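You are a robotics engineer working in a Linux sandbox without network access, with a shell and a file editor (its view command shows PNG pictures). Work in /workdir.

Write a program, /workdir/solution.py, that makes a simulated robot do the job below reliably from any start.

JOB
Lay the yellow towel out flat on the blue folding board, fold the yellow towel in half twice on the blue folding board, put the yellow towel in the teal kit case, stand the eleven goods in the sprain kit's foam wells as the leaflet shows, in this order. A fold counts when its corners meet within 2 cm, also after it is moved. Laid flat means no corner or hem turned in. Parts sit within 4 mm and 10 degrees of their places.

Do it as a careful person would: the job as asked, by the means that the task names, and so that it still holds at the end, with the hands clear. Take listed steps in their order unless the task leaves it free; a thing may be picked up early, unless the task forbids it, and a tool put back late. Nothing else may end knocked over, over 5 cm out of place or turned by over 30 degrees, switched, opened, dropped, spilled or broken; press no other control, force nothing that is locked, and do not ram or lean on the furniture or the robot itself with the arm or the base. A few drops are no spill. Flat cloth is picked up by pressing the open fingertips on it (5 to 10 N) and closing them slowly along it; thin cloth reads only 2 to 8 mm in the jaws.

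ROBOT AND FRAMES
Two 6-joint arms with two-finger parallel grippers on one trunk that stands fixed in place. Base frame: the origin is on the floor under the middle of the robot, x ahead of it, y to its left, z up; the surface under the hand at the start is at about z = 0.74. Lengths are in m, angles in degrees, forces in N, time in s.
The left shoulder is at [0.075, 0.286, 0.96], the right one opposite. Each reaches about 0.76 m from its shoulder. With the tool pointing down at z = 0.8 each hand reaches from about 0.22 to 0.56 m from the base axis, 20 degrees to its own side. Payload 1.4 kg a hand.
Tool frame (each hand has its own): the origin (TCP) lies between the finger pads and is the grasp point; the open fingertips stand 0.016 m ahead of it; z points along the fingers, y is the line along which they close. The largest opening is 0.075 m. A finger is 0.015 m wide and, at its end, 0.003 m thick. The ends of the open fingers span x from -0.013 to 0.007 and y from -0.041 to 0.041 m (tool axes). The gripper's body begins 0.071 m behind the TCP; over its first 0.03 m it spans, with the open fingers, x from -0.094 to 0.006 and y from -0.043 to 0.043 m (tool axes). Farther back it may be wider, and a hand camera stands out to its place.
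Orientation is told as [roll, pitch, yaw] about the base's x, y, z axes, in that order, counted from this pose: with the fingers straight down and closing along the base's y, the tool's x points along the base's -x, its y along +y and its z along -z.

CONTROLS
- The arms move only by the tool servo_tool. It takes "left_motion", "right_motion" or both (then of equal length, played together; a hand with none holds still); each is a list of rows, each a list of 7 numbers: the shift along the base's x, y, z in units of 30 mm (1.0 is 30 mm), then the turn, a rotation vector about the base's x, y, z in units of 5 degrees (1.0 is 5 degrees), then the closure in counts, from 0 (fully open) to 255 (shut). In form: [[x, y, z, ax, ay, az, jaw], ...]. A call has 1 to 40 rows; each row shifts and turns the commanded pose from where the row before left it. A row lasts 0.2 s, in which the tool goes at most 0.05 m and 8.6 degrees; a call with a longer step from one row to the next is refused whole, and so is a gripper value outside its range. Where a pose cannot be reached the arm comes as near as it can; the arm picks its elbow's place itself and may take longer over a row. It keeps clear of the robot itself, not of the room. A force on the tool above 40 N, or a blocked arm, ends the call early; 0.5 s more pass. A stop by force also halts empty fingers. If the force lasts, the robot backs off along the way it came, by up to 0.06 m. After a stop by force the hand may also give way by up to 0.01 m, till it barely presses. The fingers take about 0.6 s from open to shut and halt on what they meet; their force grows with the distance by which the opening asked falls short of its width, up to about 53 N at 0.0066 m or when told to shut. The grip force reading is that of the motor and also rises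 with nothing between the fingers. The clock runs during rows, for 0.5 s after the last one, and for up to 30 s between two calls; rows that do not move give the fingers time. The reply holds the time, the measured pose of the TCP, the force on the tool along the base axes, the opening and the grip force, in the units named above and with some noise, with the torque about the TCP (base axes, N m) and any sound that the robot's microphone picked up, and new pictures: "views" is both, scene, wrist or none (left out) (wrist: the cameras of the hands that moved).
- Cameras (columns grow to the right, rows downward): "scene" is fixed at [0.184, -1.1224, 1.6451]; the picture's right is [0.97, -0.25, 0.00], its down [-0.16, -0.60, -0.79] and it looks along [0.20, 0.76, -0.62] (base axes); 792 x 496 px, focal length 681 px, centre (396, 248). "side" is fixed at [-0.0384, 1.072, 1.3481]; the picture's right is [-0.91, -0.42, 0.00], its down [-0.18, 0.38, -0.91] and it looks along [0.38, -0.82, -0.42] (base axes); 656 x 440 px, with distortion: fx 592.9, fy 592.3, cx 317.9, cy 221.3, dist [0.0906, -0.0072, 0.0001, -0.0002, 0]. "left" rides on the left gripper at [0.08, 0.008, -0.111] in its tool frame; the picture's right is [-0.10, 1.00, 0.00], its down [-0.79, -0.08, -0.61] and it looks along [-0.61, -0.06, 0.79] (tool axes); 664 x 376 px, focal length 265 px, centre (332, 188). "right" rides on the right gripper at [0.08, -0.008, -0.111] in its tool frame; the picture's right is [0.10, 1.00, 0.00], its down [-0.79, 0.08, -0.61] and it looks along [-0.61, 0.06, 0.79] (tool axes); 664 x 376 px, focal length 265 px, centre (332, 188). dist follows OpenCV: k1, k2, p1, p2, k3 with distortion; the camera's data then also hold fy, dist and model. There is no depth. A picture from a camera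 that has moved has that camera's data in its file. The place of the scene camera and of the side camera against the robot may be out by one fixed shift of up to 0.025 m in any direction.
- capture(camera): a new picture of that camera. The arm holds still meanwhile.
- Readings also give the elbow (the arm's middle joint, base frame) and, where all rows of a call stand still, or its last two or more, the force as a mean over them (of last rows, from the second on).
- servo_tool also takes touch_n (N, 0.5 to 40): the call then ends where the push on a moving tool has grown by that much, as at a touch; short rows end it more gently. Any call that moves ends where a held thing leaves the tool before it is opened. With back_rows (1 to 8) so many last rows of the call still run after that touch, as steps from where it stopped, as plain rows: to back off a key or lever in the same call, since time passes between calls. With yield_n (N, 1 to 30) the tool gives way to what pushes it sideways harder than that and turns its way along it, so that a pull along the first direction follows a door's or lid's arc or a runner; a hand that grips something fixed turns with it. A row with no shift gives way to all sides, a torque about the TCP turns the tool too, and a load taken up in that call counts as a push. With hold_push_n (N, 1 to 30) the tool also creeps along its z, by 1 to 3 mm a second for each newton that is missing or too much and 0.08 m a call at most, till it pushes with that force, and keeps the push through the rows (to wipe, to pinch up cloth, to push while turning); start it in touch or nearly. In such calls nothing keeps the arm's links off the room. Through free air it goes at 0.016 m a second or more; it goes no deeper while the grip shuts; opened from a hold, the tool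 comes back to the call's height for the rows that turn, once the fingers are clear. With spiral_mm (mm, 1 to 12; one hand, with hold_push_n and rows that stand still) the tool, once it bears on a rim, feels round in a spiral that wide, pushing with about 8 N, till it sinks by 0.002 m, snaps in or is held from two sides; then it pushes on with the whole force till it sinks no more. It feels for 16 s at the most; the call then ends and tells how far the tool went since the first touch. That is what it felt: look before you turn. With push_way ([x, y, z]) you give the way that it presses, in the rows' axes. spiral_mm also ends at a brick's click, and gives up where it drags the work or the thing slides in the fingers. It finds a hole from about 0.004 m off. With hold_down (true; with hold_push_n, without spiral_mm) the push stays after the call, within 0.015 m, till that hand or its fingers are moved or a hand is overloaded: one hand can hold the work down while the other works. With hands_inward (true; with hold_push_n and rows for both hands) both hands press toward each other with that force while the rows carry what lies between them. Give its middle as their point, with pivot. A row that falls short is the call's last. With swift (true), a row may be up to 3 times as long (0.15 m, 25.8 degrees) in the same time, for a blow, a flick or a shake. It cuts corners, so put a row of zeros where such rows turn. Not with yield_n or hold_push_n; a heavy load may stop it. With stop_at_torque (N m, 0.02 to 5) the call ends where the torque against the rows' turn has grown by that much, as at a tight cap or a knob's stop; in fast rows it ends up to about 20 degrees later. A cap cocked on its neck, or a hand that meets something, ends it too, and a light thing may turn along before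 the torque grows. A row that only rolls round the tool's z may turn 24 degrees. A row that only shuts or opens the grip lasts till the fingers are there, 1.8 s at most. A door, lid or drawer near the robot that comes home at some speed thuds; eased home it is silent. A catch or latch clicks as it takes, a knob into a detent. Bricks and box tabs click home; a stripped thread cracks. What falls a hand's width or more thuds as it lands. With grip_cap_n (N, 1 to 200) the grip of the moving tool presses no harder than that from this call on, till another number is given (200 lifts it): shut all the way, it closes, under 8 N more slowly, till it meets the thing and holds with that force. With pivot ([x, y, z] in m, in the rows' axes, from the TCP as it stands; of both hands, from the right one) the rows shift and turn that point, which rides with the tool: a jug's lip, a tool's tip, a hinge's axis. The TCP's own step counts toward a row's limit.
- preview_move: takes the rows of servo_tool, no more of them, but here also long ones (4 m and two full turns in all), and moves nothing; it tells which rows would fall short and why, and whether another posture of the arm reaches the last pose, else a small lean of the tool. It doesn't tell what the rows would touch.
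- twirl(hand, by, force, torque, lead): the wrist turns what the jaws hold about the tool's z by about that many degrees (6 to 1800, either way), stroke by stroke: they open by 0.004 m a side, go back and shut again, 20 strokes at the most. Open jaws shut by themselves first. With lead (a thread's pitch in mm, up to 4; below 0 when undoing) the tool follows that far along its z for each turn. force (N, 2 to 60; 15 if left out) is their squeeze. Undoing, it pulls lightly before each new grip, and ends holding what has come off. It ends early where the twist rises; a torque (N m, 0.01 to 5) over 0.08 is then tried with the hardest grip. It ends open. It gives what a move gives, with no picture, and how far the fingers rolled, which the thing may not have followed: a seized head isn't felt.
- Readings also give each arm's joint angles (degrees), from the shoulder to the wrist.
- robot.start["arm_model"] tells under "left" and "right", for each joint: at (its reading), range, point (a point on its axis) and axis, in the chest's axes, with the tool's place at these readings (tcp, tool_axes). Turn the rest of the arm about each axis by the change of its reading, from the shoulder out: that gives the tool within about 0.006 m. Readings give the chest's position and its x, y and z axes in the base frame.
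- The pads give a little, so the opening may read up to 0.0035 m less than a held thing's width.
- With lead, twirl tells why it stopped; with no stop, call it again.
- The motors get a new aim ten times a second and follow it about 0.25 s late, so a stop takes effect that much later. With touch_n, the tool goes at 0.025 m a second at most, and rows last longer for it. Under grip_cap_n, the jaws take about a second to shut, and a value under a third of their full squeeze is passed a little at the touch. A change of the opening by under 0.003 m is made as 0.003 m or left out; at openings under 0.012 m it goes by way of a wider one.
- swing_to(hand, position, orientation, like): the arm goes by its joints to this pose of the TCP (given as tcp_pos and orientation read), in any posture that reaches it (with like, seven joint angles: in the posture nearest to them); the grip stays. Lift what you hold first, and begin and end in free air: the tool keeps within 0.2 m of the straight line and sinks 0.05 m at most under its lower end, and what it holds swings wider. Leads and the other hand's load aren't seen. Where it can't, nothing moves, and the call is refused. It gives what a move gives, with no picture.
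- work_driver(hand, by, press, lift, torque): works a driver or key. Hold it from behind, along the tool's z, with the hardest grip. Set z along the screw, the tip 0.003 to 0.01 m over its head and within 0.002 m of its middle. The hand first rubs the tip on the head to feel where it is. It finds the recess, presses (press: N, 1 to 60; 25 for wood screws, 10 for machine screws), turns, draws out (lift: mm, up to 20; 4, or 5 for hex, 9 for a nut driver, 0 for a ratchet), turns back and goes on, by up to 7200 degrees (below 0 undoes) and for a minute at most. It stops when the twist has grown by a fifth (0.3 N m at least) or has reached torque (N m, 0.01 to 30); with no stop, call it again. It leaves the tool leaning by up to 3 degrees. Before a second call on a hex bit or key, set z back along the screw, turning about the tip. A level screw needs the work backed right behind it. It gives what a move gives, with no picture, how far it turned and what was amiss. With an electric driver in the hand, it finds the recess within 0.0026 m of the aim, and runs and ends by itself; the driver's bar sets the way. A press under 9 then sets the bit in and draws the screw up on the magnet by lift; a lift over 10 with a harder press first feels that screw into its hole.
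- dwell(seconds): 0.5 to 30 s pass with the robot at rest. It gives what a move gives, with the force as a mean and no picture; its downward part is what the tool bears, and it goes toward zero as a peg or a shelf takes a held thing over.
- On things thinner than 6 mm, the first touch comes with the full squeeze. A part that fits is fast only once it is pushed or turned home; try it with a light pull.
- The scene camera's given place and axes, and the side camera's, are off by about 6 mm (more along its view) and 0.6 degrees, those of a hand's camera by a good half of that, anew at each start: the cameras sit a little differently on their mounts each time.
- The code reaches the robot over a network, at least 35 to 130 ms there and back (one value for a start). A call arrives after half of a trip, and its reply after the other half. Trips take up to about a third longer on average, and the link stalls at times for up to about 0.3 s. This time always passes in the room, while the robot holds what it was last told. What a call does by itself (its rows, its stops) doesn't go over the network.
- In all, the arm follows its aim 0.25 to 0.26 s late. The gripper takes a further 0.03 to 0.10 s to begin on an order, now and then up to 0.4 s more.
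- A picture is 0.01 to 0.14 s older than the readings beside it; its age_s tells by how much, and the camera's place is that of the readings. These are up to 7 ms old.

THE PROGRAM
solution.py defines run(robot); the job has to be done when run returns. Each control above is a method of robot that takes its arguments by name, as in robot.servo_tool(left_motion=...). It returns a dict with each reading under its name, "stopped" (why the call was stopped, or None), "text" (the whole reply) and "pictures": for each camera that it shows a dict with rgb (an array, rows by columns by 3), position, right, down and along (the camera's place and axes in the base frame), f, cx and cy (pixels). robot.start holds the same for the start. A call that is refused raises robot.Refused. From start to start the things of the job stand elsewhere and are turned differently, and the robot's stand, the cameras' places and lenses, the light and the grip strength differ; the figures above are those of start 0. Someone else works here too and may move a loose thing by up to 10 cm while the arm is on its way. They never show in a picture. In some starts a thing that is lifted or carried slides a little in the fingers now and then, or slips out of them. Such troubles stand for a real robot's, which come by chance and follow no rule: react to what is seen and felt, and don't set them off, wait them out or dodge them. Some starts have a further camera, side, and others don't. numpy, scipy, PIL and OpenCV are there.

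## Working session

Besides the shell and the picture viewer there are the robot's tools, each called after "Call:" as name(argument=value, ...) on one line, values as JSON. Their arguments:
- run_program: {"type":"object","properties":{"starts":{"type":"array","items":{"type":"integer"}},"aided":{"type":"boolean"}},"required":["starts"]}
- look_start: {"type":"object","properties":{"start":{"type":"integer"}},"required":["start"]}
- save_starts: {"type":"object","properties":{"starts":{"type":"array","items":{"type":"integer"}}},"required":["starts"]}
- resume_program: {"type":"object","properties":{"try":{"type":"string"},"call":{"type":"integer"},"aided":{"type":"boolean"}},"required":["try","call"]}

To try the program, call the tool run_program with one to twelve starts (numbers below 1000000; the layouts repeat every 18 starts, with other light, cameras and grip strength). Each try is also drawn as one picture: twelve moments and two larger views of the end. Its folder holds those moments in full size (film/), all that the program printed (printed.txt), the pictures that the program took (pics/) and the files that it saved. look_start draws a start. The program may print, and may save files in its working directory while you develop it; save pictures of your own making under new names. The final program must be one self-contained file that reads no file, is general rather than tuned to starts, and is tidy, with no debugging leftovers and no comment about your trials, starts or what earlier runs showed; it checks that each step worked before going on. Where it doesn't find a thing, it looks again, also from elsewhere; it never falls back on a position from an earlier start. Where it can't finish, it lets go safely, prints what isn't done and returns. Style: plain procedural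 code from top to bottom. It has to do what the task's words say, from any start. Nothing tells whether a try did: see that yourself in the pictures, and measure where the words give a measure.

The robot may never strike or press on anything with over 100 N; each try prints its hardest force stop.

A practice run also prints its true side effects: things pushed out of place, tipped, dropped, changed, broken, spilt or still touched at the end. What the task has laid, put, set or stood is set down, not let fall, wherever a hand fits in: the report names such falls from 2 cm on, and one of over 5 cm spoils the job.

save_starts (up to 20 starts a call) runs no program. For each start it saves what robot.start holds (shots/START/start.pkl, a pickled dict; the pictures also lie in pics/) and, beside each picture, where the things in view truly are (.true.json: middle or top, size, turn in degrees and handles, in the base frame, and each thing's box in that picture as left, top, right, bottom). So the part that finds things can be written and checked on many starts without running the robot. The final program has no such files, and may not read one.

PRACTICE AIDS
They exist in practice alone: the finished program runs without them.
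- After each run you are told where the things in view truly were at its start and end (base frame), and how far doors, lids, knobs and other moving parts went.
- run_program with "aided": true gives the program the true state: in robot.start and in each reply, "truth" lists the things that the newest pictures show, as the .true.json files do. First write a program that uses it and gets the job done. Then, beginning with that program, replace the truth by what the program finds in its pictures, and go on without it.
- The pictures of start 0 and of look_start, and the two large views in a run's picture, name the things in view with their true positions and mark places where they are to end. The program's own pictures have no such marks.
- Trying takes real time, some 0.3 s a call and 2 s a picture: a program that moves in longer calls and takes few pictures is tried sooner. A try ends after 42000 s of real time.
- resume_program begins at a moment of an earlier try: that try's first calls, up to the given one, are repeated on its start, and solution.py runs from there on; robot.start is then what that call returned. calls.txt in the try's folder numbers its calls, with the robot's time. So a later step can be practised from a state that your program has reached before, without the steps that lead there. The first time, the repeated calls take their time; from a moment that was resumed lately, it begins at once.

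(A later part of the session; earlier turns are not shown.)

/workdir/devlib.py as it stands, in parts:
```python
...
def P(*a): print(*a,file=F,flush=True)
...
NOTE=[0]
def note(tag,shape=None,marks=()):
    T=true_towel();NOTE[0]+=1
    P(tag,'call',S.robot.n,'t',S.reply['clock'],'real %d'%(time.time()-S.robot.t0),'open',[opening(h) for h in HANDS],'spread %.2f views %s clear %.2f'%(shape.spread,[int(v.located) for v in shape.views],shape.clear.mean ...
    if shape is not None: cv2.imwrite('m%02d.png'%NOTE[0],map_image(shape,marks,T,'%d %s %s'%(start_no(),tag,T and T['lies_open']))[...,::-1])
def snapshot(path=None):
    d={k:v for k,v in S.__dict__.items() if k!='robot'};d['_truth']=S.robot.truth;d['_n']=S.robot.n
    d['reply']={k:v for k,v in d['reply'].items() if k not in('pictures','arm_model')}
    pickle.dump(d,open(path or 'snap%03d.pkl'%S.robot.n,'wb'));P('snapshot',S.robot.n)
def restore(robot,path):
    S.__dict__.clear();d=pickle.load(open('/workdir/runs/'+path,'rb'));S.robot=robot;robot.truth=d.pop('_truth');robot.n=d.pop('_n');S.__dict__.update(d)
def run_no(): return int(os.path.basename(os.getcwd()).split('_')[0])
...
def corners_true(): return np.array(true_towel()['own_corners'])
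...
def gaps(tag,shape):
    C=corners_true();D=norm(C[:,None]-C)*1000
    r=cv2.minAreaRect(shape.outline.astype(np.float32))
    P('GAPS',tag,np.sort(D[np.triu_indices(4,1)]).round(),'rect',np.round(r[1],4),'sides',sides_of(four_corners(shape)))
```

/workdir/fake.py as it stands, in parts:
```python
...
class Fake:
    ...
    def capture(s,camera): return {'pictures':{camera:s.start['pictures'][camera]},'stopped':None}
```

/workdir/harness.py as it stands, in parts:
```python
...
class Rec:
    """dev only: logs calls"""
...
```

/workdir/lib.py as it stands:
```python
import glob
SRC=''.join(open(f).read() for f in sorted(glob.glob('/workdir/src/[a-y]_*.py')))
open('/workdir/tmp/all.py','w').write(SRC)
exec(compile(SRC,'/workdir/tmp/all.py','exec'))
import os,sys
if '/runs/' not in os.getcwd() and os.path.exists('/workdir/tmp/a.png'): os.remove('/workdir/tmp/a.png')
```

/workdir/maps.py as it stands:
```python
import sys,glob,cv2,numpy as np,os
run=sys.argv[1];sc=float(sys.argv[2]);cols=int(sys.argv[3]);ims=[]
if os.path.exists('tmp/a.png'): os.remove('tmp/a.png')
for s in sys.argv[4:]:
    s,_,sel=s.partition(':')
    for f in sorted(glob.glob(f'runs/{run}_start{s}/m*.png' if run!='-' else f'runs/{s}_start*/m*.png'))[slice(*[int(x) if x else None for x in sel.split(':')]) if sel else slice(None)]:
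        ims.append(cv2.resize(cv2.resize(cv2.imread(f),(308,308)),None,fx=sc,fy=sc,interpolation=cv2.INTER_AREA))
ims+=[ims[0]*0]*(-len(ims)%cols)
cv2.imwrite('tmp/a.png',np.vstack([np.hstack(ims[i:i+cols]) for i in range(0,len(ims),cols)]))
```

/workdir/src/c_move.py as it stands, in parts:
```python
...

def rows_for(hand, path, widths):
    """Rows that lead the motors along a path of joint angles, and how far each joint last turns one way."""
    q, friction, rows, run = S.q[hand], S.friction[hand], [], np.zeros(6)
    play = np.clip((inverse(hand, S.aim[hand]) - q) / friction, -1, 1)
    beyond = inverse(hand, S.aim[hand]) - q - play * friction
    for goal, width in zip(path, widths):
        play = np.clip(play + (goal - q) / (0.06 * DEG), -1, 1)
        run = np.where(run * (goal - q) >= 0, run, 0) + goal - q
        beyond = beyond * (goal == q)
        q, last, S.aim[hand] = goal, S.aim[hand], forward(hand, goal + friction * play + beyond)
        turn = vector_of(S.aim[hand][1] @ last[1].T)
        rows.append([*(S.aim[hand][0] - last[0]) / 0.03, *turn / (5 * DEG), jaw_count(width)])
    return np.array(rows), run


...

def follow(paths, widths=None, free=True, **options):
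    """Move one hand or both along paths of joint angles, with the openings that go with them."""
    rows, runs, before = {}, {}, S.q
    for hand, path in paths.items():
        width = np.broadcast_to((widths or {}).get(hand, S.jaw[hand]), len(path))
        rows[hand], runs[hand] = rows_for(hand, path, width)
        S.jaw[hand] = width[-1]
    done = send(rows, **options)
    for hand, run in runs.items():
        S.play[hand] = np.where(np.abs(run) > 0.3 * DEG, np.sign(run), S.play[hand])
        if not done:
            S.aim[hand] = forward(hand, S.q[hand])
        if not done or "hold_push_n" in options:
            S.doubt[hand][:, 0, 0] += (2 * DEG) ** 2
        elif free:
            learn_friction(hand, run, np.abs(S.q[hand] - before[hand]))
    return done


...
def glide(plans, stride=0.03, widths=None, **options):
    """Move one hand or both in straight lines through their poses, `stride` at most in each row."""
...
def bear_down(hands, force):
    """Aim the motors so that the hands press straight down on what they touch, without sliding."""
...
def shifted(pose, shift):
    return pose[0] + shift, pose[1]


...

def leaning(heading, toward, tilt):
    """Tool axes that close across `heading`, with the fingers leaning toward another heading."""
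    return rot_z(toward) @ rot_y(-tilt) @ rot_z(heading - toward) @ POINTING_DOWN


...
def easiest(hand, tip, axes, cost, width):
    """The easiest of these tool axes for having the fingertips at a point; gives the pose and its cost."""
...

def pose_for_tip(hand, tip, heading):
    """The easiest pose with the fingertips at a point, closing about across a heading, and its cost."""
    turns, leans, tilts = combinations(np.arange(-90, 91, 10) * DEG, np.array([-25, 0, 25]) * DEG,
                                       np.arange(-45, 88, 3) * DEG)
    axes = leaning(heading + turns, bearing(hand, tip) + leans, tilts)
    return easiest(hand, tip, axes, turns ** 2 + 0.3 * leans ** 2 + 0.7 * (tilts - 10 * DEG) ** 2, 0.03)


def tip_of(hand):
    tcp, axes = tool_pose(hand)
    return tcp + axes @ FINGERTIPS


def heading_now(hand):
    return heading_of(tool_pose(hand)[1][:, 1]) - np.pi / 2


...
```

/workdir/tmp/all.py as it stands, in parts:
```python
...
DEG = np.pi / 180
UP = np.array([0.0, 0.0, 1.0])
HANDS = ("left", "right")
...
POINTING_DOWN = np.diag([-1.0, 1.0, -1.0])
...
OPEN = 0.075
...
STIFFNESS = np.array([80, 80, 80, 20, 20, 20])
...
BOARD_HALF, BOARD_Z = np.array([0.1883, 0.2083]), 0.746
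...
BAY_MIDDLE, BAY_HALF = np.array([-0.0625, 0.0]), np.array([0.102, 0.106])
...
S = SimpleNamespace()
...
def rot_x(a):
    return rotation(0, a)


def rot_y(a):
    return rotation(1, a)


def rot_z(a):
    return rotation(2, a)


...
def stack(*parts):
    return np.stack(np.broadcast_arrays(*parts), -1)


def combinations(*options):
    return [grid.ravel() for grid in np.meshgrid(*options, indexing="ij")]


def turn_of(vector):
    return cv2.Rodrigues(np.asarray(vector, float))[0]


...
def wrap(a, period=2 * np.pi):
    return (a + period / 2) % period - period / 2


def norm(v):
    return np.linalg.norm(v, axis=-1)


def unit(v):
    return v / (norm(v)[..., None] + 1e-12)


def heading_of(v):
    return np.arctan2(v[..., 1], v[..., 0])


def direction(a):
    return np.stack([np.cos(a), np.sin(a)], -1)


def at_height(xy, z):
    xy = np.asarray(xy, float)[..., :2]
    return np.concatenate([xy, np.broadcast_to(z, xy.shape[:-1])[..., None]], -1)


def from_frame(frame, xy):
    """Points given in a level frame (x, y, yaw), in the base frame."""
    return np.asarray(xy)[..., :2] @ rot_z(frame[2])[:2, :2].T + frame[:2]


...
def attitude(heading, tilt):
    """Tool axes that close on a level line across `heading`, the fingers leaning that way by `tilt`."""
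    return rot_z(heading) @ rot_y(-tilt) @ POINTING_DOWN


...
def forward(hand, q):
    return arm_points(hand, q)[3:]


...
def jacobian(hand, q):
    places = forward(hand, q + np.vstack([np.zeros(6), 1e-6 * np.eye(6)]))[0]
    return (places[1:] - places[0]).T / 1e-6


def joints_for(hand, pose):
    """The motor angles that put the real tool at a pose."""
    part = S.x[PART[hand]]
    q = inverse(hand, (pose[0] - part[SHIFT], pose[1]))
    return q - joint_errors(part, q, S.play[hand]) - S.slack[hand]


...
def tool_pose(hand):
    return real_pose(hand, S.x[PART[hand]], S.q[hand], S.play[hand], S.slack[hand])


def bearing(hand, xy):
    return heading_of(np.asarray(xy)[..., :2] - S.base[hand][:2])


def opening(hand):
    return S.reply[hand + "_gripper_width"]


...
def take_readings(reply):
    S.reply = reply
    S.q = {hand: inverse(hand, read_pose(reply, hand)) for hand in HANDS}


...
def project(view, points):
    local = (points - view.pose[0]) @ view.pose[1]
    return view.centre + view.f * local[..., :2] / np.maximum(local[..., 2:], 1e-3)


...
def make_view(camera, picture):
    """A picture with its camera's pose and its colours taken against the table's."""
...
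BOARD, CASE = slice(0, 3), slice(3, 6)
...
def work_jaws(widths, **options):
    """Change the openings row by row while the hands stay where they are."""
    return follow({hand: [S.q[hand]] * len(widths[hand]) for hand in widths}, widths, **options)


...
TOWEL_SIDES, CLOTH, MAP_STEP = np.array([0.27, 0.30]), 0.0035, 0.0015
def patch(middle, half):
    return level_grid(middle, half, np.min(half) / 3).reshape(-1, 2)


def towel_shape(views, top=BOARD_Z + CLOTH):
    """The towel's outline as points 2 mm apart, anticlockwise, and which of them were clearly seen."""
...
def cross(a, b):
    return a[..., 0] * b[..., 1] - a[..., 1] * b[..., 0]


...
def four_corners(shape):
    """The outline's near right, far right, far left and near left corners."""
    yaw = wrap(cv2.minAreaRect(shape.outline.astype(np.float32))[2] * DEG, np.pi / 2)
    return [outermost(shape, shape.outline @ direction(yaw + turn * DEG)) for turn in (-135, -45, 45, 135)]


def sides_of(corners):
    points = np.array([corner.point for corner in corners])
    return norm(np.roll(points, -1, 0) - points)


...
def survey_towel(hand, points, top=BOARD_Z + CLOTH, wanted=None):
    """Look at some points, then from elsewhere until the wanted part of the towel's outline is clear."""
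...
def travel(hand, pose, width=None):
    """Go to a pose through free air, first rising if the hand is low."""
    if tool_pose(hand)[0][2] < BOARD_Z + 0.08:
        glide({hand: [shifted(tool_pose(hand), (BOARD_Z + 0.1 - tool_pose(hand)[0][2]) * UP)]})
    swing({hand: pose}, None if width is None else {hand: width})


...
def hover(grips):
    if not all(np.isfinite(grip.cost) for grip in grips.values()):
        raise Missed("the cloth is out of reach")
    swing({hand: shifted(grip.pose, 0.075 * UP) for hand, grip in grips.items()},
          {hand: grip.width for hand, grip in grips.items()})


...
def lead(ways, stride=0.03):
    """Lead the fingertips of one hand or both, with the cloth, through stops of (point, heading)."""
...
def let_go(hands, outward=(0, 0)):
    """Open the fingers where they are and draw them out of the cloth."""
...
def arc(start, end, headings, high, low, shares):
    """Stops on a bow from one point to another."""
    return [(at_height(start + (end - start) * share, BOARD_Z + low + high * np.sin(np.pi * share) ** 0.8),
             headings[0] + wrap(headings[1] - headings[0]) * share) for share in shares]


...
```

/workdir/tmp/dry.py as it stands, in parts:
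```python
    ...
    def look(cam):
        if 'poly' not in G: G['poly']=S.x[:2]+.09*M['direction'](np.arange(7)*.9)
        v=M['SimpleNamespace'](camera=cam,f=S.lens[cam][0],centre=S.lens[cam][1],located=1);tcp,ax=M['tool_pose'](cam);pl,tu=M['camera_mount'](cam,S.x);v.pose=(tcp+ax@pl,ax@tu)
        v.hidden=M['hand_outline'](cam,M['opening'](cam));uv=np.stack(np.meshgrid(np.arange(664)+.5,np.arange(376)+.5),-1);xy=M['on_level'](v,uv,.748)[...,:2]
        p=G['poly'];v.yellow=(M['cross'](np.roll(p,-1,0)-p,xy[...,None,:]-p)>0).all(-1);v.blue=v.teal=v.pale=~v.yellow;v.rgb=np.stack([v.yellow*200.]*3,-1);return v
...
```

```bash
cd /workdir
python3 - <<'EOF'
import re
p='/workdir/src/c_move.py';s=open(p).read()
s=s.replace('''def rows_for(hand, path, widths):
    """Rows that lead the motors along a path of joint angles, and how far each joint last turns one way."""
    q, friction, rows, run = S.q[hand], S.friction[hand], [], np.zeros(6)
''','''def rows_for(hand, path, widths, push):
    """Rows that lead the motors along a path of joint angles, and how far each joint last turns one way."""
    q, friction, rows, run = S.q[hand], S.friction[hand], [], np.zeros(6)
    give = push @ jacobian(hand, q) / STIFFNESS
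''').replace('''        beyond = beyond * (goal == q)
        q, last, S.aim[hand] = goal, S.aim[hand], forward(hand, goal + friction * play + beyond)''','''        beyond = np.where(goal == q, beyond, give)
        q, last, S.aim[hand] = goal, S.aim[hand], forward(hand, goal + friction * play + beyond)''')
s=s.replace('''def follow(paths, widths=None, free=True, **options):
    """Move one hand or both along paths of joint angles, with the openings that go with them."""''','''def follow(paths, widths=None, free=True, pushes=None, **options):
    """Move one hand or both along paths of joint angles, with the openings and pushes that go with them."""''')
s=s.replace('rows_for(hand, path, width)\n','rows_for(hand, path, width, pushes[hand] if pushes else np.zeros(3))\n')
s=s.replace('        elif free:\n','        elif free and not pushes:\n')
s=s.replace('''def leaning(heading, toward, tilt):
    """Tool axes that close across `heading`, with the fingers leaning toward another heading."""
    return rot_z(toward) @ rot_y(-tilt) @ rot_z(heading - toward) @ POINTING_DOWN''','''def leaning(heading, toward, tilt, roll=0.0):
    """Tool axes that close across `heading`, rolled about it, with the fingers leaning toward another heading."""
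    return rot_z(toward) @ rot_y(-tilt) @ rot_z(heading - toward) @ rot_x(roll) @ POINTING_DOWN''')
s=s.replace('def pose_for_tip(hand, tip, heading):','def pose_for_tip(hand, tip, heading, roll=0.0):').replace('bearing(hand, tip) + leans, tilts)','bearing(hand, tip) + leans, tilts, roll)')
open(p,'w').write(s)
EOF
cat >> devlib.py <<'EOF'
def resume(robot,snap,n=None):
    restore(robot,snap);take_readings(robot.start)
    if n: robot.n=n
    for h in HANDS:
        S.aim[h]=forward(h,S.q[h]);S.doubt[h][:,0,0]+=(2*DEG)**2;S.jaw[h]=OPEN if opening(h)>.07 else opening(h) if opening(h)>.012 else 0
def wide(cam,tag):
    p=S.robot.capture(camera=cam)['pictures'][cam];NOTE[0]+=1;im=np.ascontiguousarray(p['rgb'][...,::-1])
    im=im[100:300,232:432] if cam in HANDS else im
    im=cv2.resize(im,(308,308),interpolation=cv2.INTER_CUBIC)
    cv2.putText(im,'%d %s %s'%(run_no(),cam,tag),(3,12),0,.42,(80,80,255));cv2.imwrite('m%02d.png'%NOTE[0],im)
def watch(cam,point,half,tag):
    v=make_view(cam,S.robot.capture(camera=cam)['pictures'][cam]);NOTE[0]+=1
    uv=project(v,np.asarray(point,float));r=max(half*v.f/norm(point-v.pose[0]),12)
    im=cv2.resize(cv2.getRectSubPix(v.rgb,(int(2*r),int(2*r)),tuple(uv.tolist())),(308,308),interpolation=cv2.INTER_CUBIC).clip(0,255).astype(np.uint8)[...,::-1].copy()
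    cv2.putText(im,'%d %s %s'%(run_no(),cam,tag),(3,12),0,.42,(80,80,255));cv2.imwrite('m%02d.png'%NOTE[0],im)
EOF
cat > tmp/exp1.py <<'EOF'
def scoop_grip(hand, point, inward, dip, width, turns=(-10, 10), heading=None, gap=0.008):
    turns, sides, tilts = combinations(np.linspace(*turns, 9) * DEG, [1, -1], np.arange(-40, 60, 2.5) * DEG)
    headings = inward + turns + sides * np.pi / 2
    axes = rot_z(headings) @ rot_x(-sides * dip) @ attitude(0, tilts)
    toes = at_height(point - gap * direction(inward + turns), BOARD_Z)
    cost = 2 * turns ** 2 + 2 * (tilts - 4 * DEG) ** 2 + (0 if heading is None else 0.2 * wrap(headings - heading) ** 2)
    pose, cost = easiest(hand, toes - axes[..., 1] * (sides * (width / 2 + 0.002))[:, None], axes, cost, width)
    outward = pose[1][:, 1] * -np.sign(pose[1][2, 1])
    return SimpleNamespace(pose=pose, cost=cost, width=width, outward=outward, inward=-unit(outward * [1, 1, 0]))

def scoop(hand, grip, extra=0.0, force=3, tag=''):
    glide({hand: [shifted(grip.pose, 0.04 * UP), shifted(grip.pose, 0.001 * UP)]}, [0.025, 0.015], free=False)
    bear_down([hand], force)
    here=tool_pose(hand);P('  down',(here[0]-grip.pose[0])*1000, S.reply[hand+'_force'])
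    steps = int(np.ceil((grip.width - 0.012) / 0.0045))
    widths = np.linspace(grip.width, 0.012, steps + 1)
    shifts = [-grip.outward * [1, 1, -1] * (grip.width - w) / 2 + extra * grip.inward * (grip.width - w) / (grip.width - 0.012) for w in widths[1:]]
    path = [joints_for(hand, shifted(grip.pose, s)) for s in shifts]
    push = force * (0.6 * grip.inward - UP)
    h=steps*2//3
    follow({hand: path[:h]}, {hand: widths[1:h+1]}, pushes={hand: push})
    P('  slid',(tool_pose(hand)[0]-grip.pose[0]-shifts[h-1])*1000,opening(hand));wide(hand,tag+' mid');watch('right',tip_of(hand),.06,'mid')
    follow({hand: path[h:] + path[-1:] * 3}, {hand: np.r_[widths[h:-1], 0.012, 0.005, 0]}, pushes={hand: push})
    P('  shut',(tool_pose(hand)[0]-grip.pose[0]-shifts[-1])*1000,opening(hand));wide(hand,tag+' shut')
    place = tip_of(hand)[:2]
    glide({hand: [shifted(tool_pose(hand), 0.05 * UP + 0.02 * grip.inward)]}, 0.015)
    wide(hand,tag+' up');watch('right',tip_of(hand),.08,'up')
    P('  up',opening(hand),(corners_true()-tip_of(hand))*1000)
    return place

def roll_now(hand): return np.arcsin(tool_pose(hand)[1][2,1])

def fold2(shape,dip,width,extra,beside,endroll):
    for step in range(2):
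        corners=four_corners(shape);nr,fr,fl,nl=(c.point for c in corners)
        grip=scoop_grip('left',fl+beside*unit(nl-fl),heading_of(nl-fl)+np.pi/2,dip*DEG,width)
        if step==0:
            hover({'left':grip});shape=towel_shape(shape.views+[look('left')],BOARD_Z+2*CLOTH)
    P('grip cost',grip.cost,grip.pose[1][:,2])
    place=scoop('left',grip,extra,tag='d%d'%dip)
    start,goal=heading_of(fl-nl),heading_of(fr-nr)
    depth=(place-fl)@grip.inward[:2];P('depth',depth)
    end=fr+(place-fl)@direction(start)*direction(goal)+depth*direction(goal+np.pi/2)
    h0,r0=heading_now('left'),roll_now('left');shares=(0.3,0.5,0.7,0.87,0.96,1)
    stops=arc(place,end,(h0,h0+goal-start),0.08,0.022,shares)
    lead({'left':[(*s,r0+(-np.sign(r0)*endroll*DEG-r0)*sh) for s,sh in zip(stops,shares)]},0.02)
    P('end',end,tip_of('left'),tool_pose('left')[1][:,2]);wide('left','end');watch('right',tip_of('left'),.1,'end')
    let_go(['left'],0.02*direction(goal-np.pi/2))

def carry(shape,dip,width,extra):
    for step in range(2):
        corners=four_corners(shape);nr,fr,fl,nl=(c.point for c in corners)
        grip=scoop_grip('left',(fl+nl)/2+.015*unit(fl-nl),heading_of(nl-fl)+np.pi/2,dip*DEG,width)
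        if step==0:
            hover({'left':grip});shape=towel_shape(shape.views+[look('left')],BOARD_Z+4*CLOTH)
    P('grip cost',grip.cost,grip.pose[1][:,2])
    place=scoop('left',grip,extra,tag='c%d'%dip)
    depth=(place-fl)@grip.inward[:2];side=sides_of(corners)[[1,3]].mean();length=side-depth;P('depth',depth,length)
    yaw=S.x[CASE][2];h0,r0=heading_now('left'),roll_now('left');h1=h0+wrap(yaw-heading_of(fl-nl))
    end=from_frame(S.x[CASE],BAY_MIDDLE+[.015,side/2-depth]);way=direction(yaw+np.pi/2)
    stops=[(at_height(place+.3*length*grip.inward[:2],BOARD_Z+.6*length),h0,r0*.6),(at_height(place+.8*length*grip.inward[:2],BOARD_Z+length+.045),h0,0),
           (at_height(end-(length+.01)*way,BOARD_Z+length+.045),h1,0),(at_height(end-(length+.01)*way,BOARD_Z+length+.005),h1,0)]
    lead({'left':stops},.025);watch('right',tip_of('left')-.06*UP,.14,'hang');P('  hang',opening('left'),(corners_true()-tip_of('left'))*1000)
    stops=[(at_height(end-.55*length*way,BOARD_Z+.75*length),h1,r0*.3),(at_height(end-.15*length*way,BOARD_Z+.35*length),h1,r0*.7),(at_height(end,BOARD_Z+.02),h1,r0*.8)]
    lead({'left':stops},.02);watch('right',tip_of('left'),.14,'laid')
    let_go(['left'],0.04*way)

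def spectate():
    tip=np.array([.27,.08,.93]);travel('right',pose_for_tip('right',tip,50*DEG)[0] if 0 else (tip,attitude(45*DEG,35*DEG)),OPEN)
def job(dip=45,width=.06,extra=.005,beside=.045,endroll=20,cdip=45,cwidth=.07):
    mid=np.array([.41,.315])
    travel('right',(np.array([.25,.0,.9]),attitude(45*DEG,35*DEG)),OPEN)
    shape=survey_towel('left',patch(mid+[.065,0],(.08,.16)),BOARD_Z+2*CLOTH);gaps('1',shape)
    fold2(shape,dip,width,extra,beside,endroll)
    shape=survey_towel('left',patch(mid+[.065,-.075],.085),BOARD_Z+4*CLOTH);note('fold2',shape);gaps('2',shape);snapshot()
    travel('right',(np.array([.22,-.22,.92]),attitude(35*DEG,30*DEG)),OPEN)
    carry(shape,cdip,cwidth,.005)
    shape=survey_towel('left',patch(from_frame(S.x[CASE],BAY_MIDDLE),.1),BOARD_Z+4*CLOTH);note('bay',shape);gaps('3',shape)
EOF
cat > solution.py <<'EOF'
import sys,os;sys.path.insert(0,'/workdir')
exec(open('/workdir/lib.py').read());exec(open('/workdir/devlib.py').read());exec(open('/workdir/tmp/exp1.py').read())
def run(robot):
    robot=Rec(robot);resume(robot,'010_start10/snap063.pkl',81)
    try: job()
    except Exception: P(traceback.format_exc()[-900:]);P(S.reply['stopped'],S.reply['text'][:200])
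EOF
cat tmp/dryr.py; cat tmp/dry.py; cat fake.py
```

```text
import sys,os;sys.path.insert(0,'/workdir')
import fake,pickle
snap=sys.argv[1]
for n in map(int,sys.argv[2:]):
    d=f'/workdir/tmp/runs/{n:03d}_start4';os.makedirs(d,exist_ok=True);os.chdir(d)
    M={'__name__':'m'};exec(compile(open('/workdir/solution.py').read(),'solution.py','exec'),M)
    f=fake.Fake(4);f.r=dict(pickle.load(open('/workdir/runs/'+snap,'rb'))['reply'])
    M['look']=lambda c:M['make_view']('scene',f.start['pictures']['scene'])
    M['run'](f);print(n,open('dev.txt').read()[-500:])
import sys,os,numpy as np,cv2;sys.path.insert(0,'/workdir')
import fake
for s in map(int,sys.argv[1:]):
    os.makedirs(f'/workdir/tmp/runs/000_start{s}',exist_ok=True);os.chdir(f'/workdir/tmp/runs/000_start{s}')
    M={'__name__':'m'};exec(compile(open('/workdir/solution.py').read(),'solution.py','exec'),M);S=M['S'];G={'n':0}
    def look(cam):
        if 'poly' not in G: G['poly']=S.x[:2]+.09*M['direction'](np.arange(7)*.9)
        v=M['SimpleNamespace'](camera=cam,f=S.lens[cam][0],centre=S.lens[cam][1],located=1);tcp,ax=M['tool_pose'](cam);pl,tu=M['camera_mount'](cam,S.x);v.pose=(tcp+ax@pl,ax@tu)
        v.hidden=M['hand_outline'](cam,M['opening'](cam));uv=np.stack(np.meshgrid(np.arange(664)+.5,np.arange(376)+.5),-1);xy=M['on_level'](v,uv,.748)[...,:2]
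        p=G['poly'];v.yellow=(M['cross'](np.roll(p,-1,0)-p,xy[...,None,:]-p)>0).all(-1);v.blue=v.teal=v.pale=~v.yellow;v.rgb=np.stack([v.yellow*200.]*3,-1);return v
    M['look']=look;lay=M['lay_out']
    def lay_out(ends,hd,way,length,*a):
        lay(ends,hd,way,length,*a);A=np.array
        if len(ends)==1 and way>0: e=ends['left'];G['poly']=e+A([[0,0],[-.06,-.29],[0,-.35],[.06,-.29]])
        elif len(ends)==1: G['poly']=ends['left']+A([[-.07,-.01],[.07,-.01],[.07,.14],[-.07,.14]])
        elif way>1: r,l=ends['right'],ends['left'];G['poly']=A([r,r+[.19,.19],l])
        else:
            G['n']+=1;r=ends['right'];w,d=(.27,.3) if s%2 else (.3,.27);G['poly']=r+[.016,-.017]+A([[-d,0],[0,0],[0,w],[-d,w]])
            if G['n']==1: p=G['poly'];G['poly']=A([p[0],p[1]-[.05,0],p[1]+[0,.05],p[2],p[3]])
    M['lay_out']=lay_out
    def wrapf(name,f):
        old=M[name]
        def new(sh): old(sh);G['poly']=f(G['poly'].copy())
        M[name]=new
    def f1(p): p[[0,3]]=(p[[0,3]]+p[[1,2]])/2;return p
    def f2(p): p[[2,3]]=(p[[2,3]]+p[[1,0]])/2;return p
    wrapf('first_fold',f1);wrapf('second_fold',f2)
    M['true_towel']=lambda:{'own_corners':np.zeros((4,3)).tolist(),'lies_open':0}
    M['run'](fake.Fake(s));t=open('dev.txt').read();print(s,S.reply['clock'],[l[:150] for l in t.split('\n') if l.startswith(('missed','GAPS 3')) or 'Error' in l or 'Stuck' in l or 'Missed' in l][-3:],t[-500:] if 'Error' in t else '')
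"""dev: kinematic stand-in for the robot to catch code errors; pictures are the start's"""
import sys;sys.path.insert(0,'/workdir')
import pickle,numpy as np
from scipy.spatial.transform import Rotation as Ro
class Fake:
    Refused=RuntimeError
    def __init__(s,n): s.start=pickle.load(open(f'/workdir/shots/{n}/start.pkl','rb'));s.r=dict(s.start);s.r['stopped']=None
    def servo_tool(s,**kw):
        r=dict(s.r);r['pictures']={};r['text']=''
        for h in('left','right'):
            for row in kw.get(h+'_motion',[]):
                r[h+'_tcp_pos']=list(np.array(r[h+'_tcp_pos'])+np.array(row[:3])*.03)
                r[h+'_orientation']=list((Ro.from_rotvec(np.array(row[3:6])*5,degrees=True)*Ro.from_euler('xyz',r[h+'_orientation'],degrees=True)).as_euler('xyz',degrees=True))
                r[h+'_gripper_width']=max(.003,.075*(1-row[6]/255))
        for h in('left','right'):
            if h+'_motion' in kw and 'hold_push_n' in kw: r[h+'_tcp_pos'][2]+=.02
        r['clock']+=.5+.2*len(kw.get('left_motion') or kw['right_motion']);s.r=r;return r
    def capture(s,camera): return {'pictures':{camera:s.start['pictures'][camera]},'stopped':None}
```

```bash
cd /workdir; cat > tmp/dry2.py <<'EOF'
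import sys,os,numpy as np,cv2,pickle;sys.path.insert(0,'/workdir')
import fake
os.makedirs('/workdir/tmp/runs/000_start10',exist_ok=True);os.chdir('/workdir/tmp/runs/000_start10')
M={'__name__':'m'};exec(compile(open('/workdir/solution.py').read(),'solution.py','exec'),M);S=M['S'];A=np.array
G={'poly':A([[.405,.168],[.548,.168],[.548,.462],[.405,.462]])}
if len(sys.argv)>1: G['poly'][2:,1]=.315
def look(cam):
    v=M['SimpleNamespace'](camera=cam,f=S.lens[cam][0],centre=S.lens[cam][1],located=1);tcp,ax=M['tool_pose'](cam);pl,tu=M['camera_mount'](cam,S.x);v.pose=(tcp+ax@pl,ax@tu)
    v.hidden=M['hand_outline'](cam,M['opening'](cam));uv=np.stack(np.meshgrid(np.arange(664)+.5,np.arange(376)+.5),-1);xy=M['on_level'](v,uv,.748)[...,:2]
    p=G['poly'];v.yellow=(M['cross'](np.roll(p,-1,0)-p,xy[...,None,:]-p)>0).all(-1);v.blue=v.teal=v.pale=~v.yellow;v.rgb=np.stack([v.yellow*200.]*3,-1);return v
M['look']=look
if 'fold2' in M:
    old=M['fold2']
    def new(*a,**k): old(*a,**k);G['poly'][2:,1]=.315
    M['fold2']=new
M['true_towel']=lambda:{'own_corners':np.zeros((4,3)).tolist(),'lies_open':0}
f=fake.Fake(10);f.r=dict(pickle.load(open('/workdir/runs/010_start10/snap063.pkl','rb'))['reply']);f.start={**f.start,**f.r}
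M['run'](f);print(S.reply['clock'],'\n'.join(l[:140] for l in open('dev.txt').read().split('\n') if not l.startswith(' [')))
EOF
python3 tmp/dry2.py
```

```text
257.09999999999997 GAPS 1 [0. 0. 0. 0. 0. 0.] rect [0.138 0.289] sides [0.136 0.289 0.138 0.289]
grip cost 0.16801840108718777 [ 0.385 -0.63  -0.674]
  down [-15.877 -14.438 -25.619] [-5.4, -0.1, -2.0]
  slid [ -2.95  -10.962  -1.514] 0.029454545454545452
  shut [ -3.829 -11.39   -1.599] 0.003
  up 0.003 [[-492.774 -380.567 -809.97 ]
depth 0.04157792225132183
end [0.499 0.212] [0.498 0.213 0.757] [ 0.127  0.314 -0.941]
fold2 call 101 t 217.79999999999998 real 2 open [0.075, 0.075] spread 0.24 views [1, 1] clear 1.00 (0, [[0.0, 0.0, 0.0], [0.0, 0.0, 0.0], [0
GAPS 2 [0. 0. 0. 0. 0. 0.] rect [0.137 0.141] sides [0.136 0.137 0.134 0.141]
snapshot 101
grip cost 0.0006092348395734169 [ 0.077 -0.706 -0.704]
  down [-11.311  -2.433 -16.76 ] [-5.4, -0.1, -2.0]
  slid [-3.08  -5.756 -1.429] 0.0343076923076923
  shut [ -9.165  -6.789 -12.312] 0.003
  up 0.003 [[-476.194 -233.695 -797.725]
depth 0.050627188796069054 0.08200487991014574
  hang 0.003 [[-403.338   67.957 -826.718]
bay call 123 t 257.09999999999997 real 5 open [0.075, 0.075] spread 0.23 views [1, 1, 1, 1] clear 1.00 (0, [[0.0, 0.0, 0.0], [0.0, 0.0, 0.0]
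GAPS 3 [0. 0. 0. 0. 0. 0.] rect [0.14  0.133] sides [0.13  0.14  0.128 0.14 ]
```

Call:
resume_program(try="010_start10", call=81, aided=true)

```text
start 10: the program ran to its end; ended at 310 s after 47 calls; force stops 0; side effects: none; picture: runs/011_start10/film.png
truly, at the start (base frame, m): yellow towel middle [0.434, 0.375, 0.764], its own corners [[0.446, 0.458, 0.749], [0.378, 0.359, 0.748], [0.427, 0.231, 0.765], [0.513, 0.412, 0.75]], 40% lying open; blue folding board top [0.455, 0.35, 0.746], turned -90.0 degrees; teal kit case top [0.391, 0.009, 0.744], turned -92.0 degrees; teal kit case middle [0.453, 0.007, 0.752], turned -92.0 degrees; beige crepe bandage middle [0.329, -0.176, 0.765], turned -111.0 degrees; beige crepe bandage middle [0.737, -0.314, 0.765], turned -101.0 degrees; blue spray can middle [0.495, -0.386, 0.785], turned 24.0 degrees; green balm jar middle [0.537, -0.314, 0.76], turned -156.0 degrees; white strapping roll middle [0.42, -0.219, 0.752], turned -122.0 degrees; white strapping roll middle [0.343, -0.346, 0.752], turned 118.0 degrees; red plaster box middle [0.573, -0.155, 0.767], turned -109.0 degrees; pink saline vial middle [0.486, -0.174, 0.766], turned -161.0 degrees; pink saline vial middle [0.58, -0.253, 0.766], turned -77.0 degrees; pink saline vial middle [0.398, -0.281, 0.766], turned -13.0 degrees; pink saline vial middle [0.597, -0.301, 0.766], turned 36.0 degrees
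truly, at the end (base frame, m): yellow towel middle [0.402, -0.009, 0.763], its own corners [[0.488, 0.063, 0.747], [0.361, -0.095, 0.747], [0.464, 0.006, 0.768], [0.486, 0.021, 0.754]], 24% lying open; blue folding board top [0.455, 0.35, 0.746], turned -90.0 degrees; teal kit case top [0.391, 0.009, 0.744], turned -92.0 degrees; teal kit case middle [0.453, 0.007, 0.752], turned -92.0 degrees; beige crepe bandage middle [0.329, -0.176, 0.765], turned -111.0 degrees; beige crepe bandage middle [0.737, -0.314, 0.765], turned -101.0 degrees; blue spray can middle [0.495, -0.386, 0.785], turned 24.0 degrees; green balm jar middle [0.537, -0.314, 0.76], turned -156.0 degrees; white strapping roll middle [0.42, -0.219, 0.752], turned -122.0 degrees; white strapping roll middle [0.343, -0.346, 0.752], turned 118.0 degrees; red plaster box middle [0.573, -0.155, 0.767], turned -109.0 degrees; pink saline vial middle [0.486, -0.174, 0.766], turned -161.0 degrees; pink saline vial middle [0.58, -0.253, 0.766], turned -77.0 degrees; pink saline vial middle [0.398, -0.281, 0.766], turned -13.0 degrees; pink saline vial middle [0.597, -0.301, 0.766], turned 36.0 degrees; leaflet middle [0.771, -0.051, 0.873], turned -91.0 degrees
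```

```bash
cd /workdir; cut -c1-220 runs/011_start10/dev.txt; python3 maps.py 011 1 5 10
```

```text
GAPS 1 [  8.  10. 288. 291. 291. 294.] rect [0.144 0.299] sides [0.136 0.293 0.139 0.301]
grip cost 0.26943410780134375 [ 0.469 -0.594 -0.653]
  down [-2.332 -0.353  1.032] [-2.1, -2.7, 6.4]
  slid [-3.609  7.349  2.44 ] 0.0295
  shut [-2.192 -1.692  1.76 ] 0.0024
  up 0.0024 [[  36.631 -235.722  -33.901]
 [  37.631   11.278    5.099]
 [  34.631   45.278  -43.901]
 [  33.631 -238.722  -40.901]]
depth 0.03044594430685633
end [0.52  0.203] [0.52  0.203 0.771] [ 0.205  0.27  -0.941]
fold2 call 105 t 273.0 real 233 open [0.0745, 0.075] spread 0.35 views [1, 1] clear 1.00 (0.38, [[0.557, 0.168, 0.76], [0.551, 0.19, 0.768], [0.589, 0.4, 0.749], [0.554, 0.165, 0.754]])
GAPS 2 [  7.  24.  29. 214. 234. 238.] rect [0.26  0.151] sides [0.136 0.229 0.177 0.155]
snapshot 105
grip cost 0.0006092348395734169 [ 0.386 -0.596 -0.704]
  down [-1.81  -0.072  5.792] [-2.3, -1.0, 4.5]
  slid [-1.464  0.654  5.576] 0.034
  shut [ 1.604 -1.97   3.768] 0.0032
  up 0.0032 [[   4.653 -155.268  -42.676]
 [   0.653 -134.268  -36.676]
 [  66.653   14.732  -53.676]
 [   0.653 -158.268  -48.676]]
depth 0.046434911156839294 0.14625210882471018
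  hang 0.0028 [[  89.304  156.594 -147.737]
 [ -21.696    5.594 -146.737]
 [  45.304   -2.406  -84.737]
 [  87.304  114.594 -139.737]]
bay call 128 t 310.4 real 494 open [0.075, 0.075] spread 0.23 views [1, 1] clear 1.00 (0.24, [[0.488, 0.063, 0.747], [0.361, -0.095, 0.747], [0.464, 0.006, 0.768], [0.486, 0.021, 0.754]])
GAPS 3 [ 30.  43.  65. 146. 171. 203.] rect [0.164 0.149] sides [0.123 0.133 0.13  0.143]
```

View /workdir/tmp/a.png

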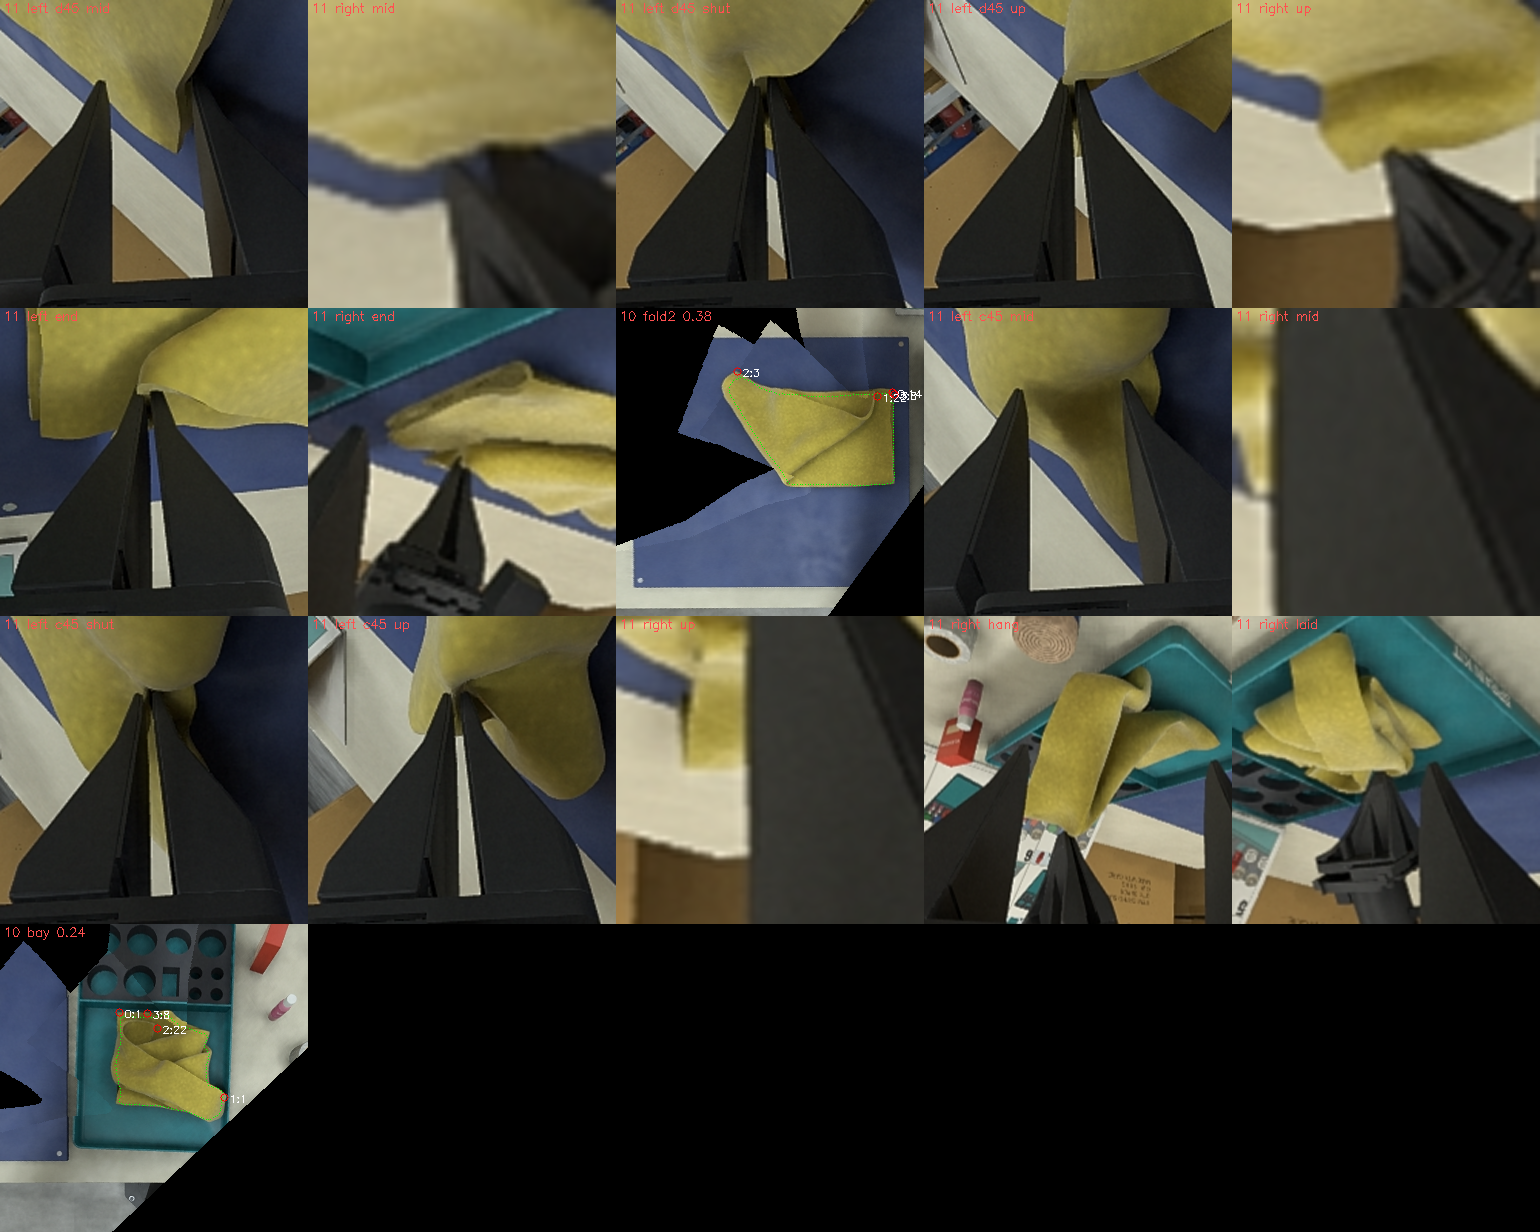

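```bash
cd /workdir; cat > tmp/exp2.py <<'EOF'
def gen_grip(hand, point, inward, dip0, dip1, width, gap, share=.5, base=0., turns=(-10, 10), heading=None):
    turns, sides, tilts = combinations(np.linspace(*turns, 9) * DEG, [1, -1], np.arange(-40, 60, 2.5) * DEG)
    headings = inward + turns + sides * np.pi / 2
    axes = rot_z(headings) @ rot_x(-sides * dip0) @ attitude(0, tilts)
    toes = at_height(point - gap * direction(inward + turns), BOARD_Z+base)
    cost = 2 * turns ** 2 + 2 * (tilts - 4 * DEG) ** 2 + (0 if heading is None else 0.2 * wrap(headings - heading) ** 2)
    pose, cost = easiest(hand, toes - axes[..., 1] * (sides * (width / 2))[:, None], axes, cost, width)
    side=-np.sign(pose[1][:2,1]@direction(inward));out=pose[1][:,1]*side;inw=-unit(out*[1,1,0]);toe=pose[0]+pose[1]@FINGERTIPS+out*width/2
    def at(w):
        s=min((width-w)/(width-.012),1);ax=turn_of(np.cross(inw,UP)*(dip1-dip0)*s*s)@pose[1]
        return toe+inw*share*(width-max(w,.008))-ax[:,1]*side*w/2-ax@FINGERTIPS,ax
    return SimpleNamespace(pose=pose, cost=cost, width=width, at=at, inward=inw)
def gen_pinch(hand, grip, force=6, tag='', hold=False,lift=.05):
    glide({hand: [shifted(grip.pose, 0.04 * UP), shifted(grip.pose, 0.003 * UP)]}, [0.025, 0.015], free=False)
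    bear_down([hand], force)
    here=tool_pose(hand);off=(here[0]-grip.pose[0]);P(tag,' down',off*1000, S.reply[hand+'_force'],'z',grip.pose[1][:,2]);wide(hand,tag+' down')
    widths = np.linspace(grip.width, 0, int(np.ceil(grip.width/.0045)) + 1)[1:]
    h=len(widths)*2//3
    if hold:
        work_jaws({hand:widths[:h]},hold_push_n=force,push_way=[0,0,-1]);wide(hand,tag+' mid')
        work_jaws({hand:widths[h:]},hold_push_n=force,push_way=[0,0,-1])
    else:
        path = [joints_for(hand, shifted(grip.at(w),off*[0,0,1])) for w in widths]
        push = -force * UP
        follow({hand: path[:h]+path[h-1:h]}, {hand: np.r_[grip.width,widths[:h]]}, pushes={hand: push})
        P('  slid',(tool_pose(hand)[0]-grip.at(widths[h-1])[0])*1000,opening(hand),tool_pose(hand)[1][:,2]);wide(hand,tag+' mid')
        follow({hand: path[h:] + path[-1:] * 2}, {hand: np.r_[widths[h-1:], 0]}, pushes={hand: push})
    P('  shut',(tool_pose(hand)[0]-grip.at(0)[0])*1000,opening(hand));wide(hand,tag+' shut')
    place = tip_of(hand)[:2];S.low=tool_pose(hand)
    glide({hand: [shifted(tool_pose(hand), lift * UP + 0.015 * grip.inward)]}, 0.015)
    wide(hand,tag+' up');S.robot.capture(camera='scene')
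    D=(corners_true()-tip_of(hand))*1000;P('  up',opening(hand),D[np.argsort(norm(D))[:2]].round().tolist())
    return place
def put_back(hand,grip):
    glide({hand:[shifted(S.low,.004*UP)]},.015);work_jaws({hand:np.linspace(.012,grip.width,6)},free=False);glide({hand:[shifted(S.low,.08*UP)]});wide(hand,'back')
LEFT=np.array([.505,.463]);RIGHT=np.array([.495,.168])
def trial(tag,point,inward,d0,d1,w,gap,share=.5,base=0.,**k):
    g=gen_grip('left',point,inward*DEG,d0*DEG,d1*DEG,w,gap,share,base);hover({'left':g});gen_pinch('left',g,tag=tag,**k);put_back('left',g)
def job():
    n=run_no()
    if n%2==0:
        trial('roll',LEFT,-90,12,35,.055,.006)
        trial('top',RIGHT,90,0,0,.055,-.008,base=.008,hold=True,force=8)
    else:
        trial('fixed',LEFT,-90,16,16,.06,.006,share=.5,hold=True,force=7)
        trial('across',np.array([.53,.182]),180,0,0,.055,-.0,base=.008,hold=True,force=8)
EOF
sed -i 's/exp1.py/exp2.py/' solution.py; python3 tmp/dry2.py
```

```text
220.49999999999991 roll  down [-34.904 -13.715 -28.997] [-5.4, -0.1, -2.0] z [ 0.174 -0.205 -0.963]
  slid [-16.915  -7.26  -46.206] 0.021153846153846162 [ 0.114 -0.452 -0.885]
  shut [-18.299  -5.185 -48.679] 0.003
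  up 0.003 [[-474.0, -417.0, -764.0], [-474.0, -417.0, -764.0]]
top  down [-21.204   8.369 -42.258] [-5.4, -0.1, -2.0] z [ 0.087  0.    -0.996]
  shut [-21.364  12.402  -2.328] 0.003
  up 0.003 [[-475.0, -229.0, -846.0], [-475.0, -229.0, -846.0]]
```

Call:
resume_program(try="010_start10", call=81, aided=true)

```text
start 10: the program ran to its end; ended at 276 s after 30 calls; force stops 0; side effects: none; picture: runs/012_start10/film.png
truly, at the start (base frame, m): yellow towel middle [0.434, 0.375, 0.764], its own corners [[0.446, 0.458, 0.749], [0.378, 0.359, 0.748], [0.427, 0.231, 0.765], [0.513, 0.412, 0.75]], 40% lying open; blue folding board top [0.455, 0.35, 0.746], turned -90.0 degrees; teal kit case top [0.391, 0.009, 0.744], turned -92.0 degrees; teal kit case middle [0.453, 0.007, 0.752], turned -92.0 degrees; beige crepe bandage middle [0.329, -0.176, 0.765], turned -111.0 degrees; beige crepe bandage middle [0.737, -0.314, 0.765], turned -101.0 degrees; blue spray can middle [0.495, -0.386, 0.785], turned 24.0 degrees; green balm jar middle [0.537, -0.314, 0.76], turned -156.0 degrees; white strapping roll middle [0.42, -0.219, 0.752], turned -122.0 degrees; white strapping roll middle [0.343, -0.346, 0.752], turned 118.0 degrees; red plaster box middle [0.573, -0.155, 0.767], turned -109.0 degrees; pink saline vial middle [0.486, -0.174, 0.766], turned -161.0 degrees; pink saline vial middle [0.58, -0.253, 0.766], turned -77.0 degrees; pink saline vial middle [0.398, -0.281, 0.766], turned -13.0 degrees; pink saline vial middle [0.597, -0.301, 0.766], turned 36.0 degrees
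truly, at the end (base frame, m): yellow towel middle [0.492, 0.314, 0.752], its own corners [[0.552, 0.168, 0.757], [0.565, 0.459, 0.756], [0.561, 0.455, 0.749], [0.553, 0.167, 0.751]], 50% lying open; blue folding board top [0.455, 0.35, 0.746], turned -90.0 degrees; teal kit case top [0.391, 0.009, 0.744], turned -92.0 degrees; teal kit case middle [0.453, 0.007, 0.752], turned -92.0 degrees; beige crepe bandage middle [0.329, -0.176, 0.765], turned -111.0 degrees; beige crepe bandage middle [0.737, -0.314, 0.765], turned -101.0 degrees; blue spray can middle [0.495, -0.386, 0.785], turned 24.0 degrees; green balm jar middle [0.537, -0.314, 0.76], turned -156.0 degrees; white strapping roll middle [0.42, -0.219, 0.752], turned -122.0 degrees; white strapping roll middle [0.343, -0.346, 0.752], turned 118.0 degrees; red plaster box middle [0.573, -0.155, 0.767], turned -109.0 degrees; pink saline vial middle [0.486, -0.174, 0.766], turned -161.0 degrees; pink saline vial middle [0.58, -0.253, 0.766], turned -77.0 degrees; pink saline vial middle [0.398, -0.281, 0.766], turned -13.0 degrees; pink saline vial middle [0.597, -0.301, 0.766], turned 36.0 degrees; leaflet middle [0.771, -0.051, 0.873], turned -91.0 degrees
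```

Call:
resume_program(try="010_start10", call=81, aided=true)

```text
start 10: the program ran to its end; ended at 273 s after 30 calls; force stops 0; side effects: none; picture: runs/013_start10/film.png
truly, at the start (base frame, m): yellow towel middle [0.434, 0.375, 0.764], its own corners [[0.446, 0.458, 0.749], [0.378, 0.359, 0.748], [0.427, 0.231, 0.765], [0.513, 0.412, 0.75]], 40% lying open; blue folding board top [0.455, 0.35, 0.746], turned -90.0 degrees; teal kit case top [0.391, 0.009, 0.744], turned -92.0 degrees; teal kit case middle [0.453, 0.007, 0.752], turned -92.0 degrees; beige crepe bandage middle [0.329, -0.176, 0.765], turned -111.0 degrees; beige crepe bandage middle [0.737, -0.314, 0.765], turned -101.0 degrees; blue spray can middle [0.495, -0.386, 0.785], turned 24.0 degrees; green balm jar middle [0.537, -0.314, 0.76], turned -156.0 degrees; white strapping roll middle [0.42, -0.219, 0.752], turned -122.0 degrees; white strapping roll middle [0.343, -0.346, 0.752], turned 118.0 degrees; red plaster box middle [0.573, -0.155, 0.767], turned -109.0 degrees; pink saline vial middle [0.486, -0.174, 0.766], turned -161.0 degrees; pink saline vial middle [0.58, -0.253, 0.766], turned -77.0 degrees; pink saline vial middle [0.398, -0.281, 0.766], turned -13.0 degrees; pink saline vial middle [0.597, -0.301, 0.766], turned 36.0 degrees
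truly, at the end (base frame, m): yellow towel middle [0.492, 0.311, 0.753], its own corners [[0.554, 0.167, 0.749], [0.56, 0.457, 0.757], [0.553, 0.453, 0.752], [0.516, 0.186, 0.748]], 50% lying open; blue folding board top [0.455, 0.35, 0.746], turned -90.0 degrees; teal kit case top [0.391, 0.009, 0.744], turned -92.0 degrees; teal kit case middle [0.453, 0.007, 0.752], turned -92.0 degrees; beige crepe bandage middle [0.329, -0.176, 0.765], turned -111.0 degrees; beige crepe bandage middle [0.737, -0.314, 0.765], turned -101.0 degrees; blue spray can middle [0.495, -0.386, 0.785], turned 24.0 degrees; green balm jar middle [0.537, -0.314, 0.76], turned -156.0 degrees; white strapping roll middle [0.42, -0.219, 0.752], turned -122.0 degrees; white strapping roll middle [0.343, -0.346, 0.752], turned 118.0 degrees; red plaster box middle [0.573, -0.155, 0.767], turned -109.0 degrees; pink saline vial middle [0.486, -0.174, 0.766], turned -161.0 degrees; pink saline vial middle [0.58, -0.253, 0.766], turned -77.0 degrees; pink saline vial middle [0.398, -0.281, 0.766], turned -13.0 degrees; pink saline vial middle [0.597, -0.301, 0.766], turned 36.0 degrees; leaflet middle [0.771, -0.051, 0.873], turned -91.0 degrees
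   call 103 stopped: stopped in row 1 (left hand): the held thing left the tool; the commanded pose is now the measured one
```

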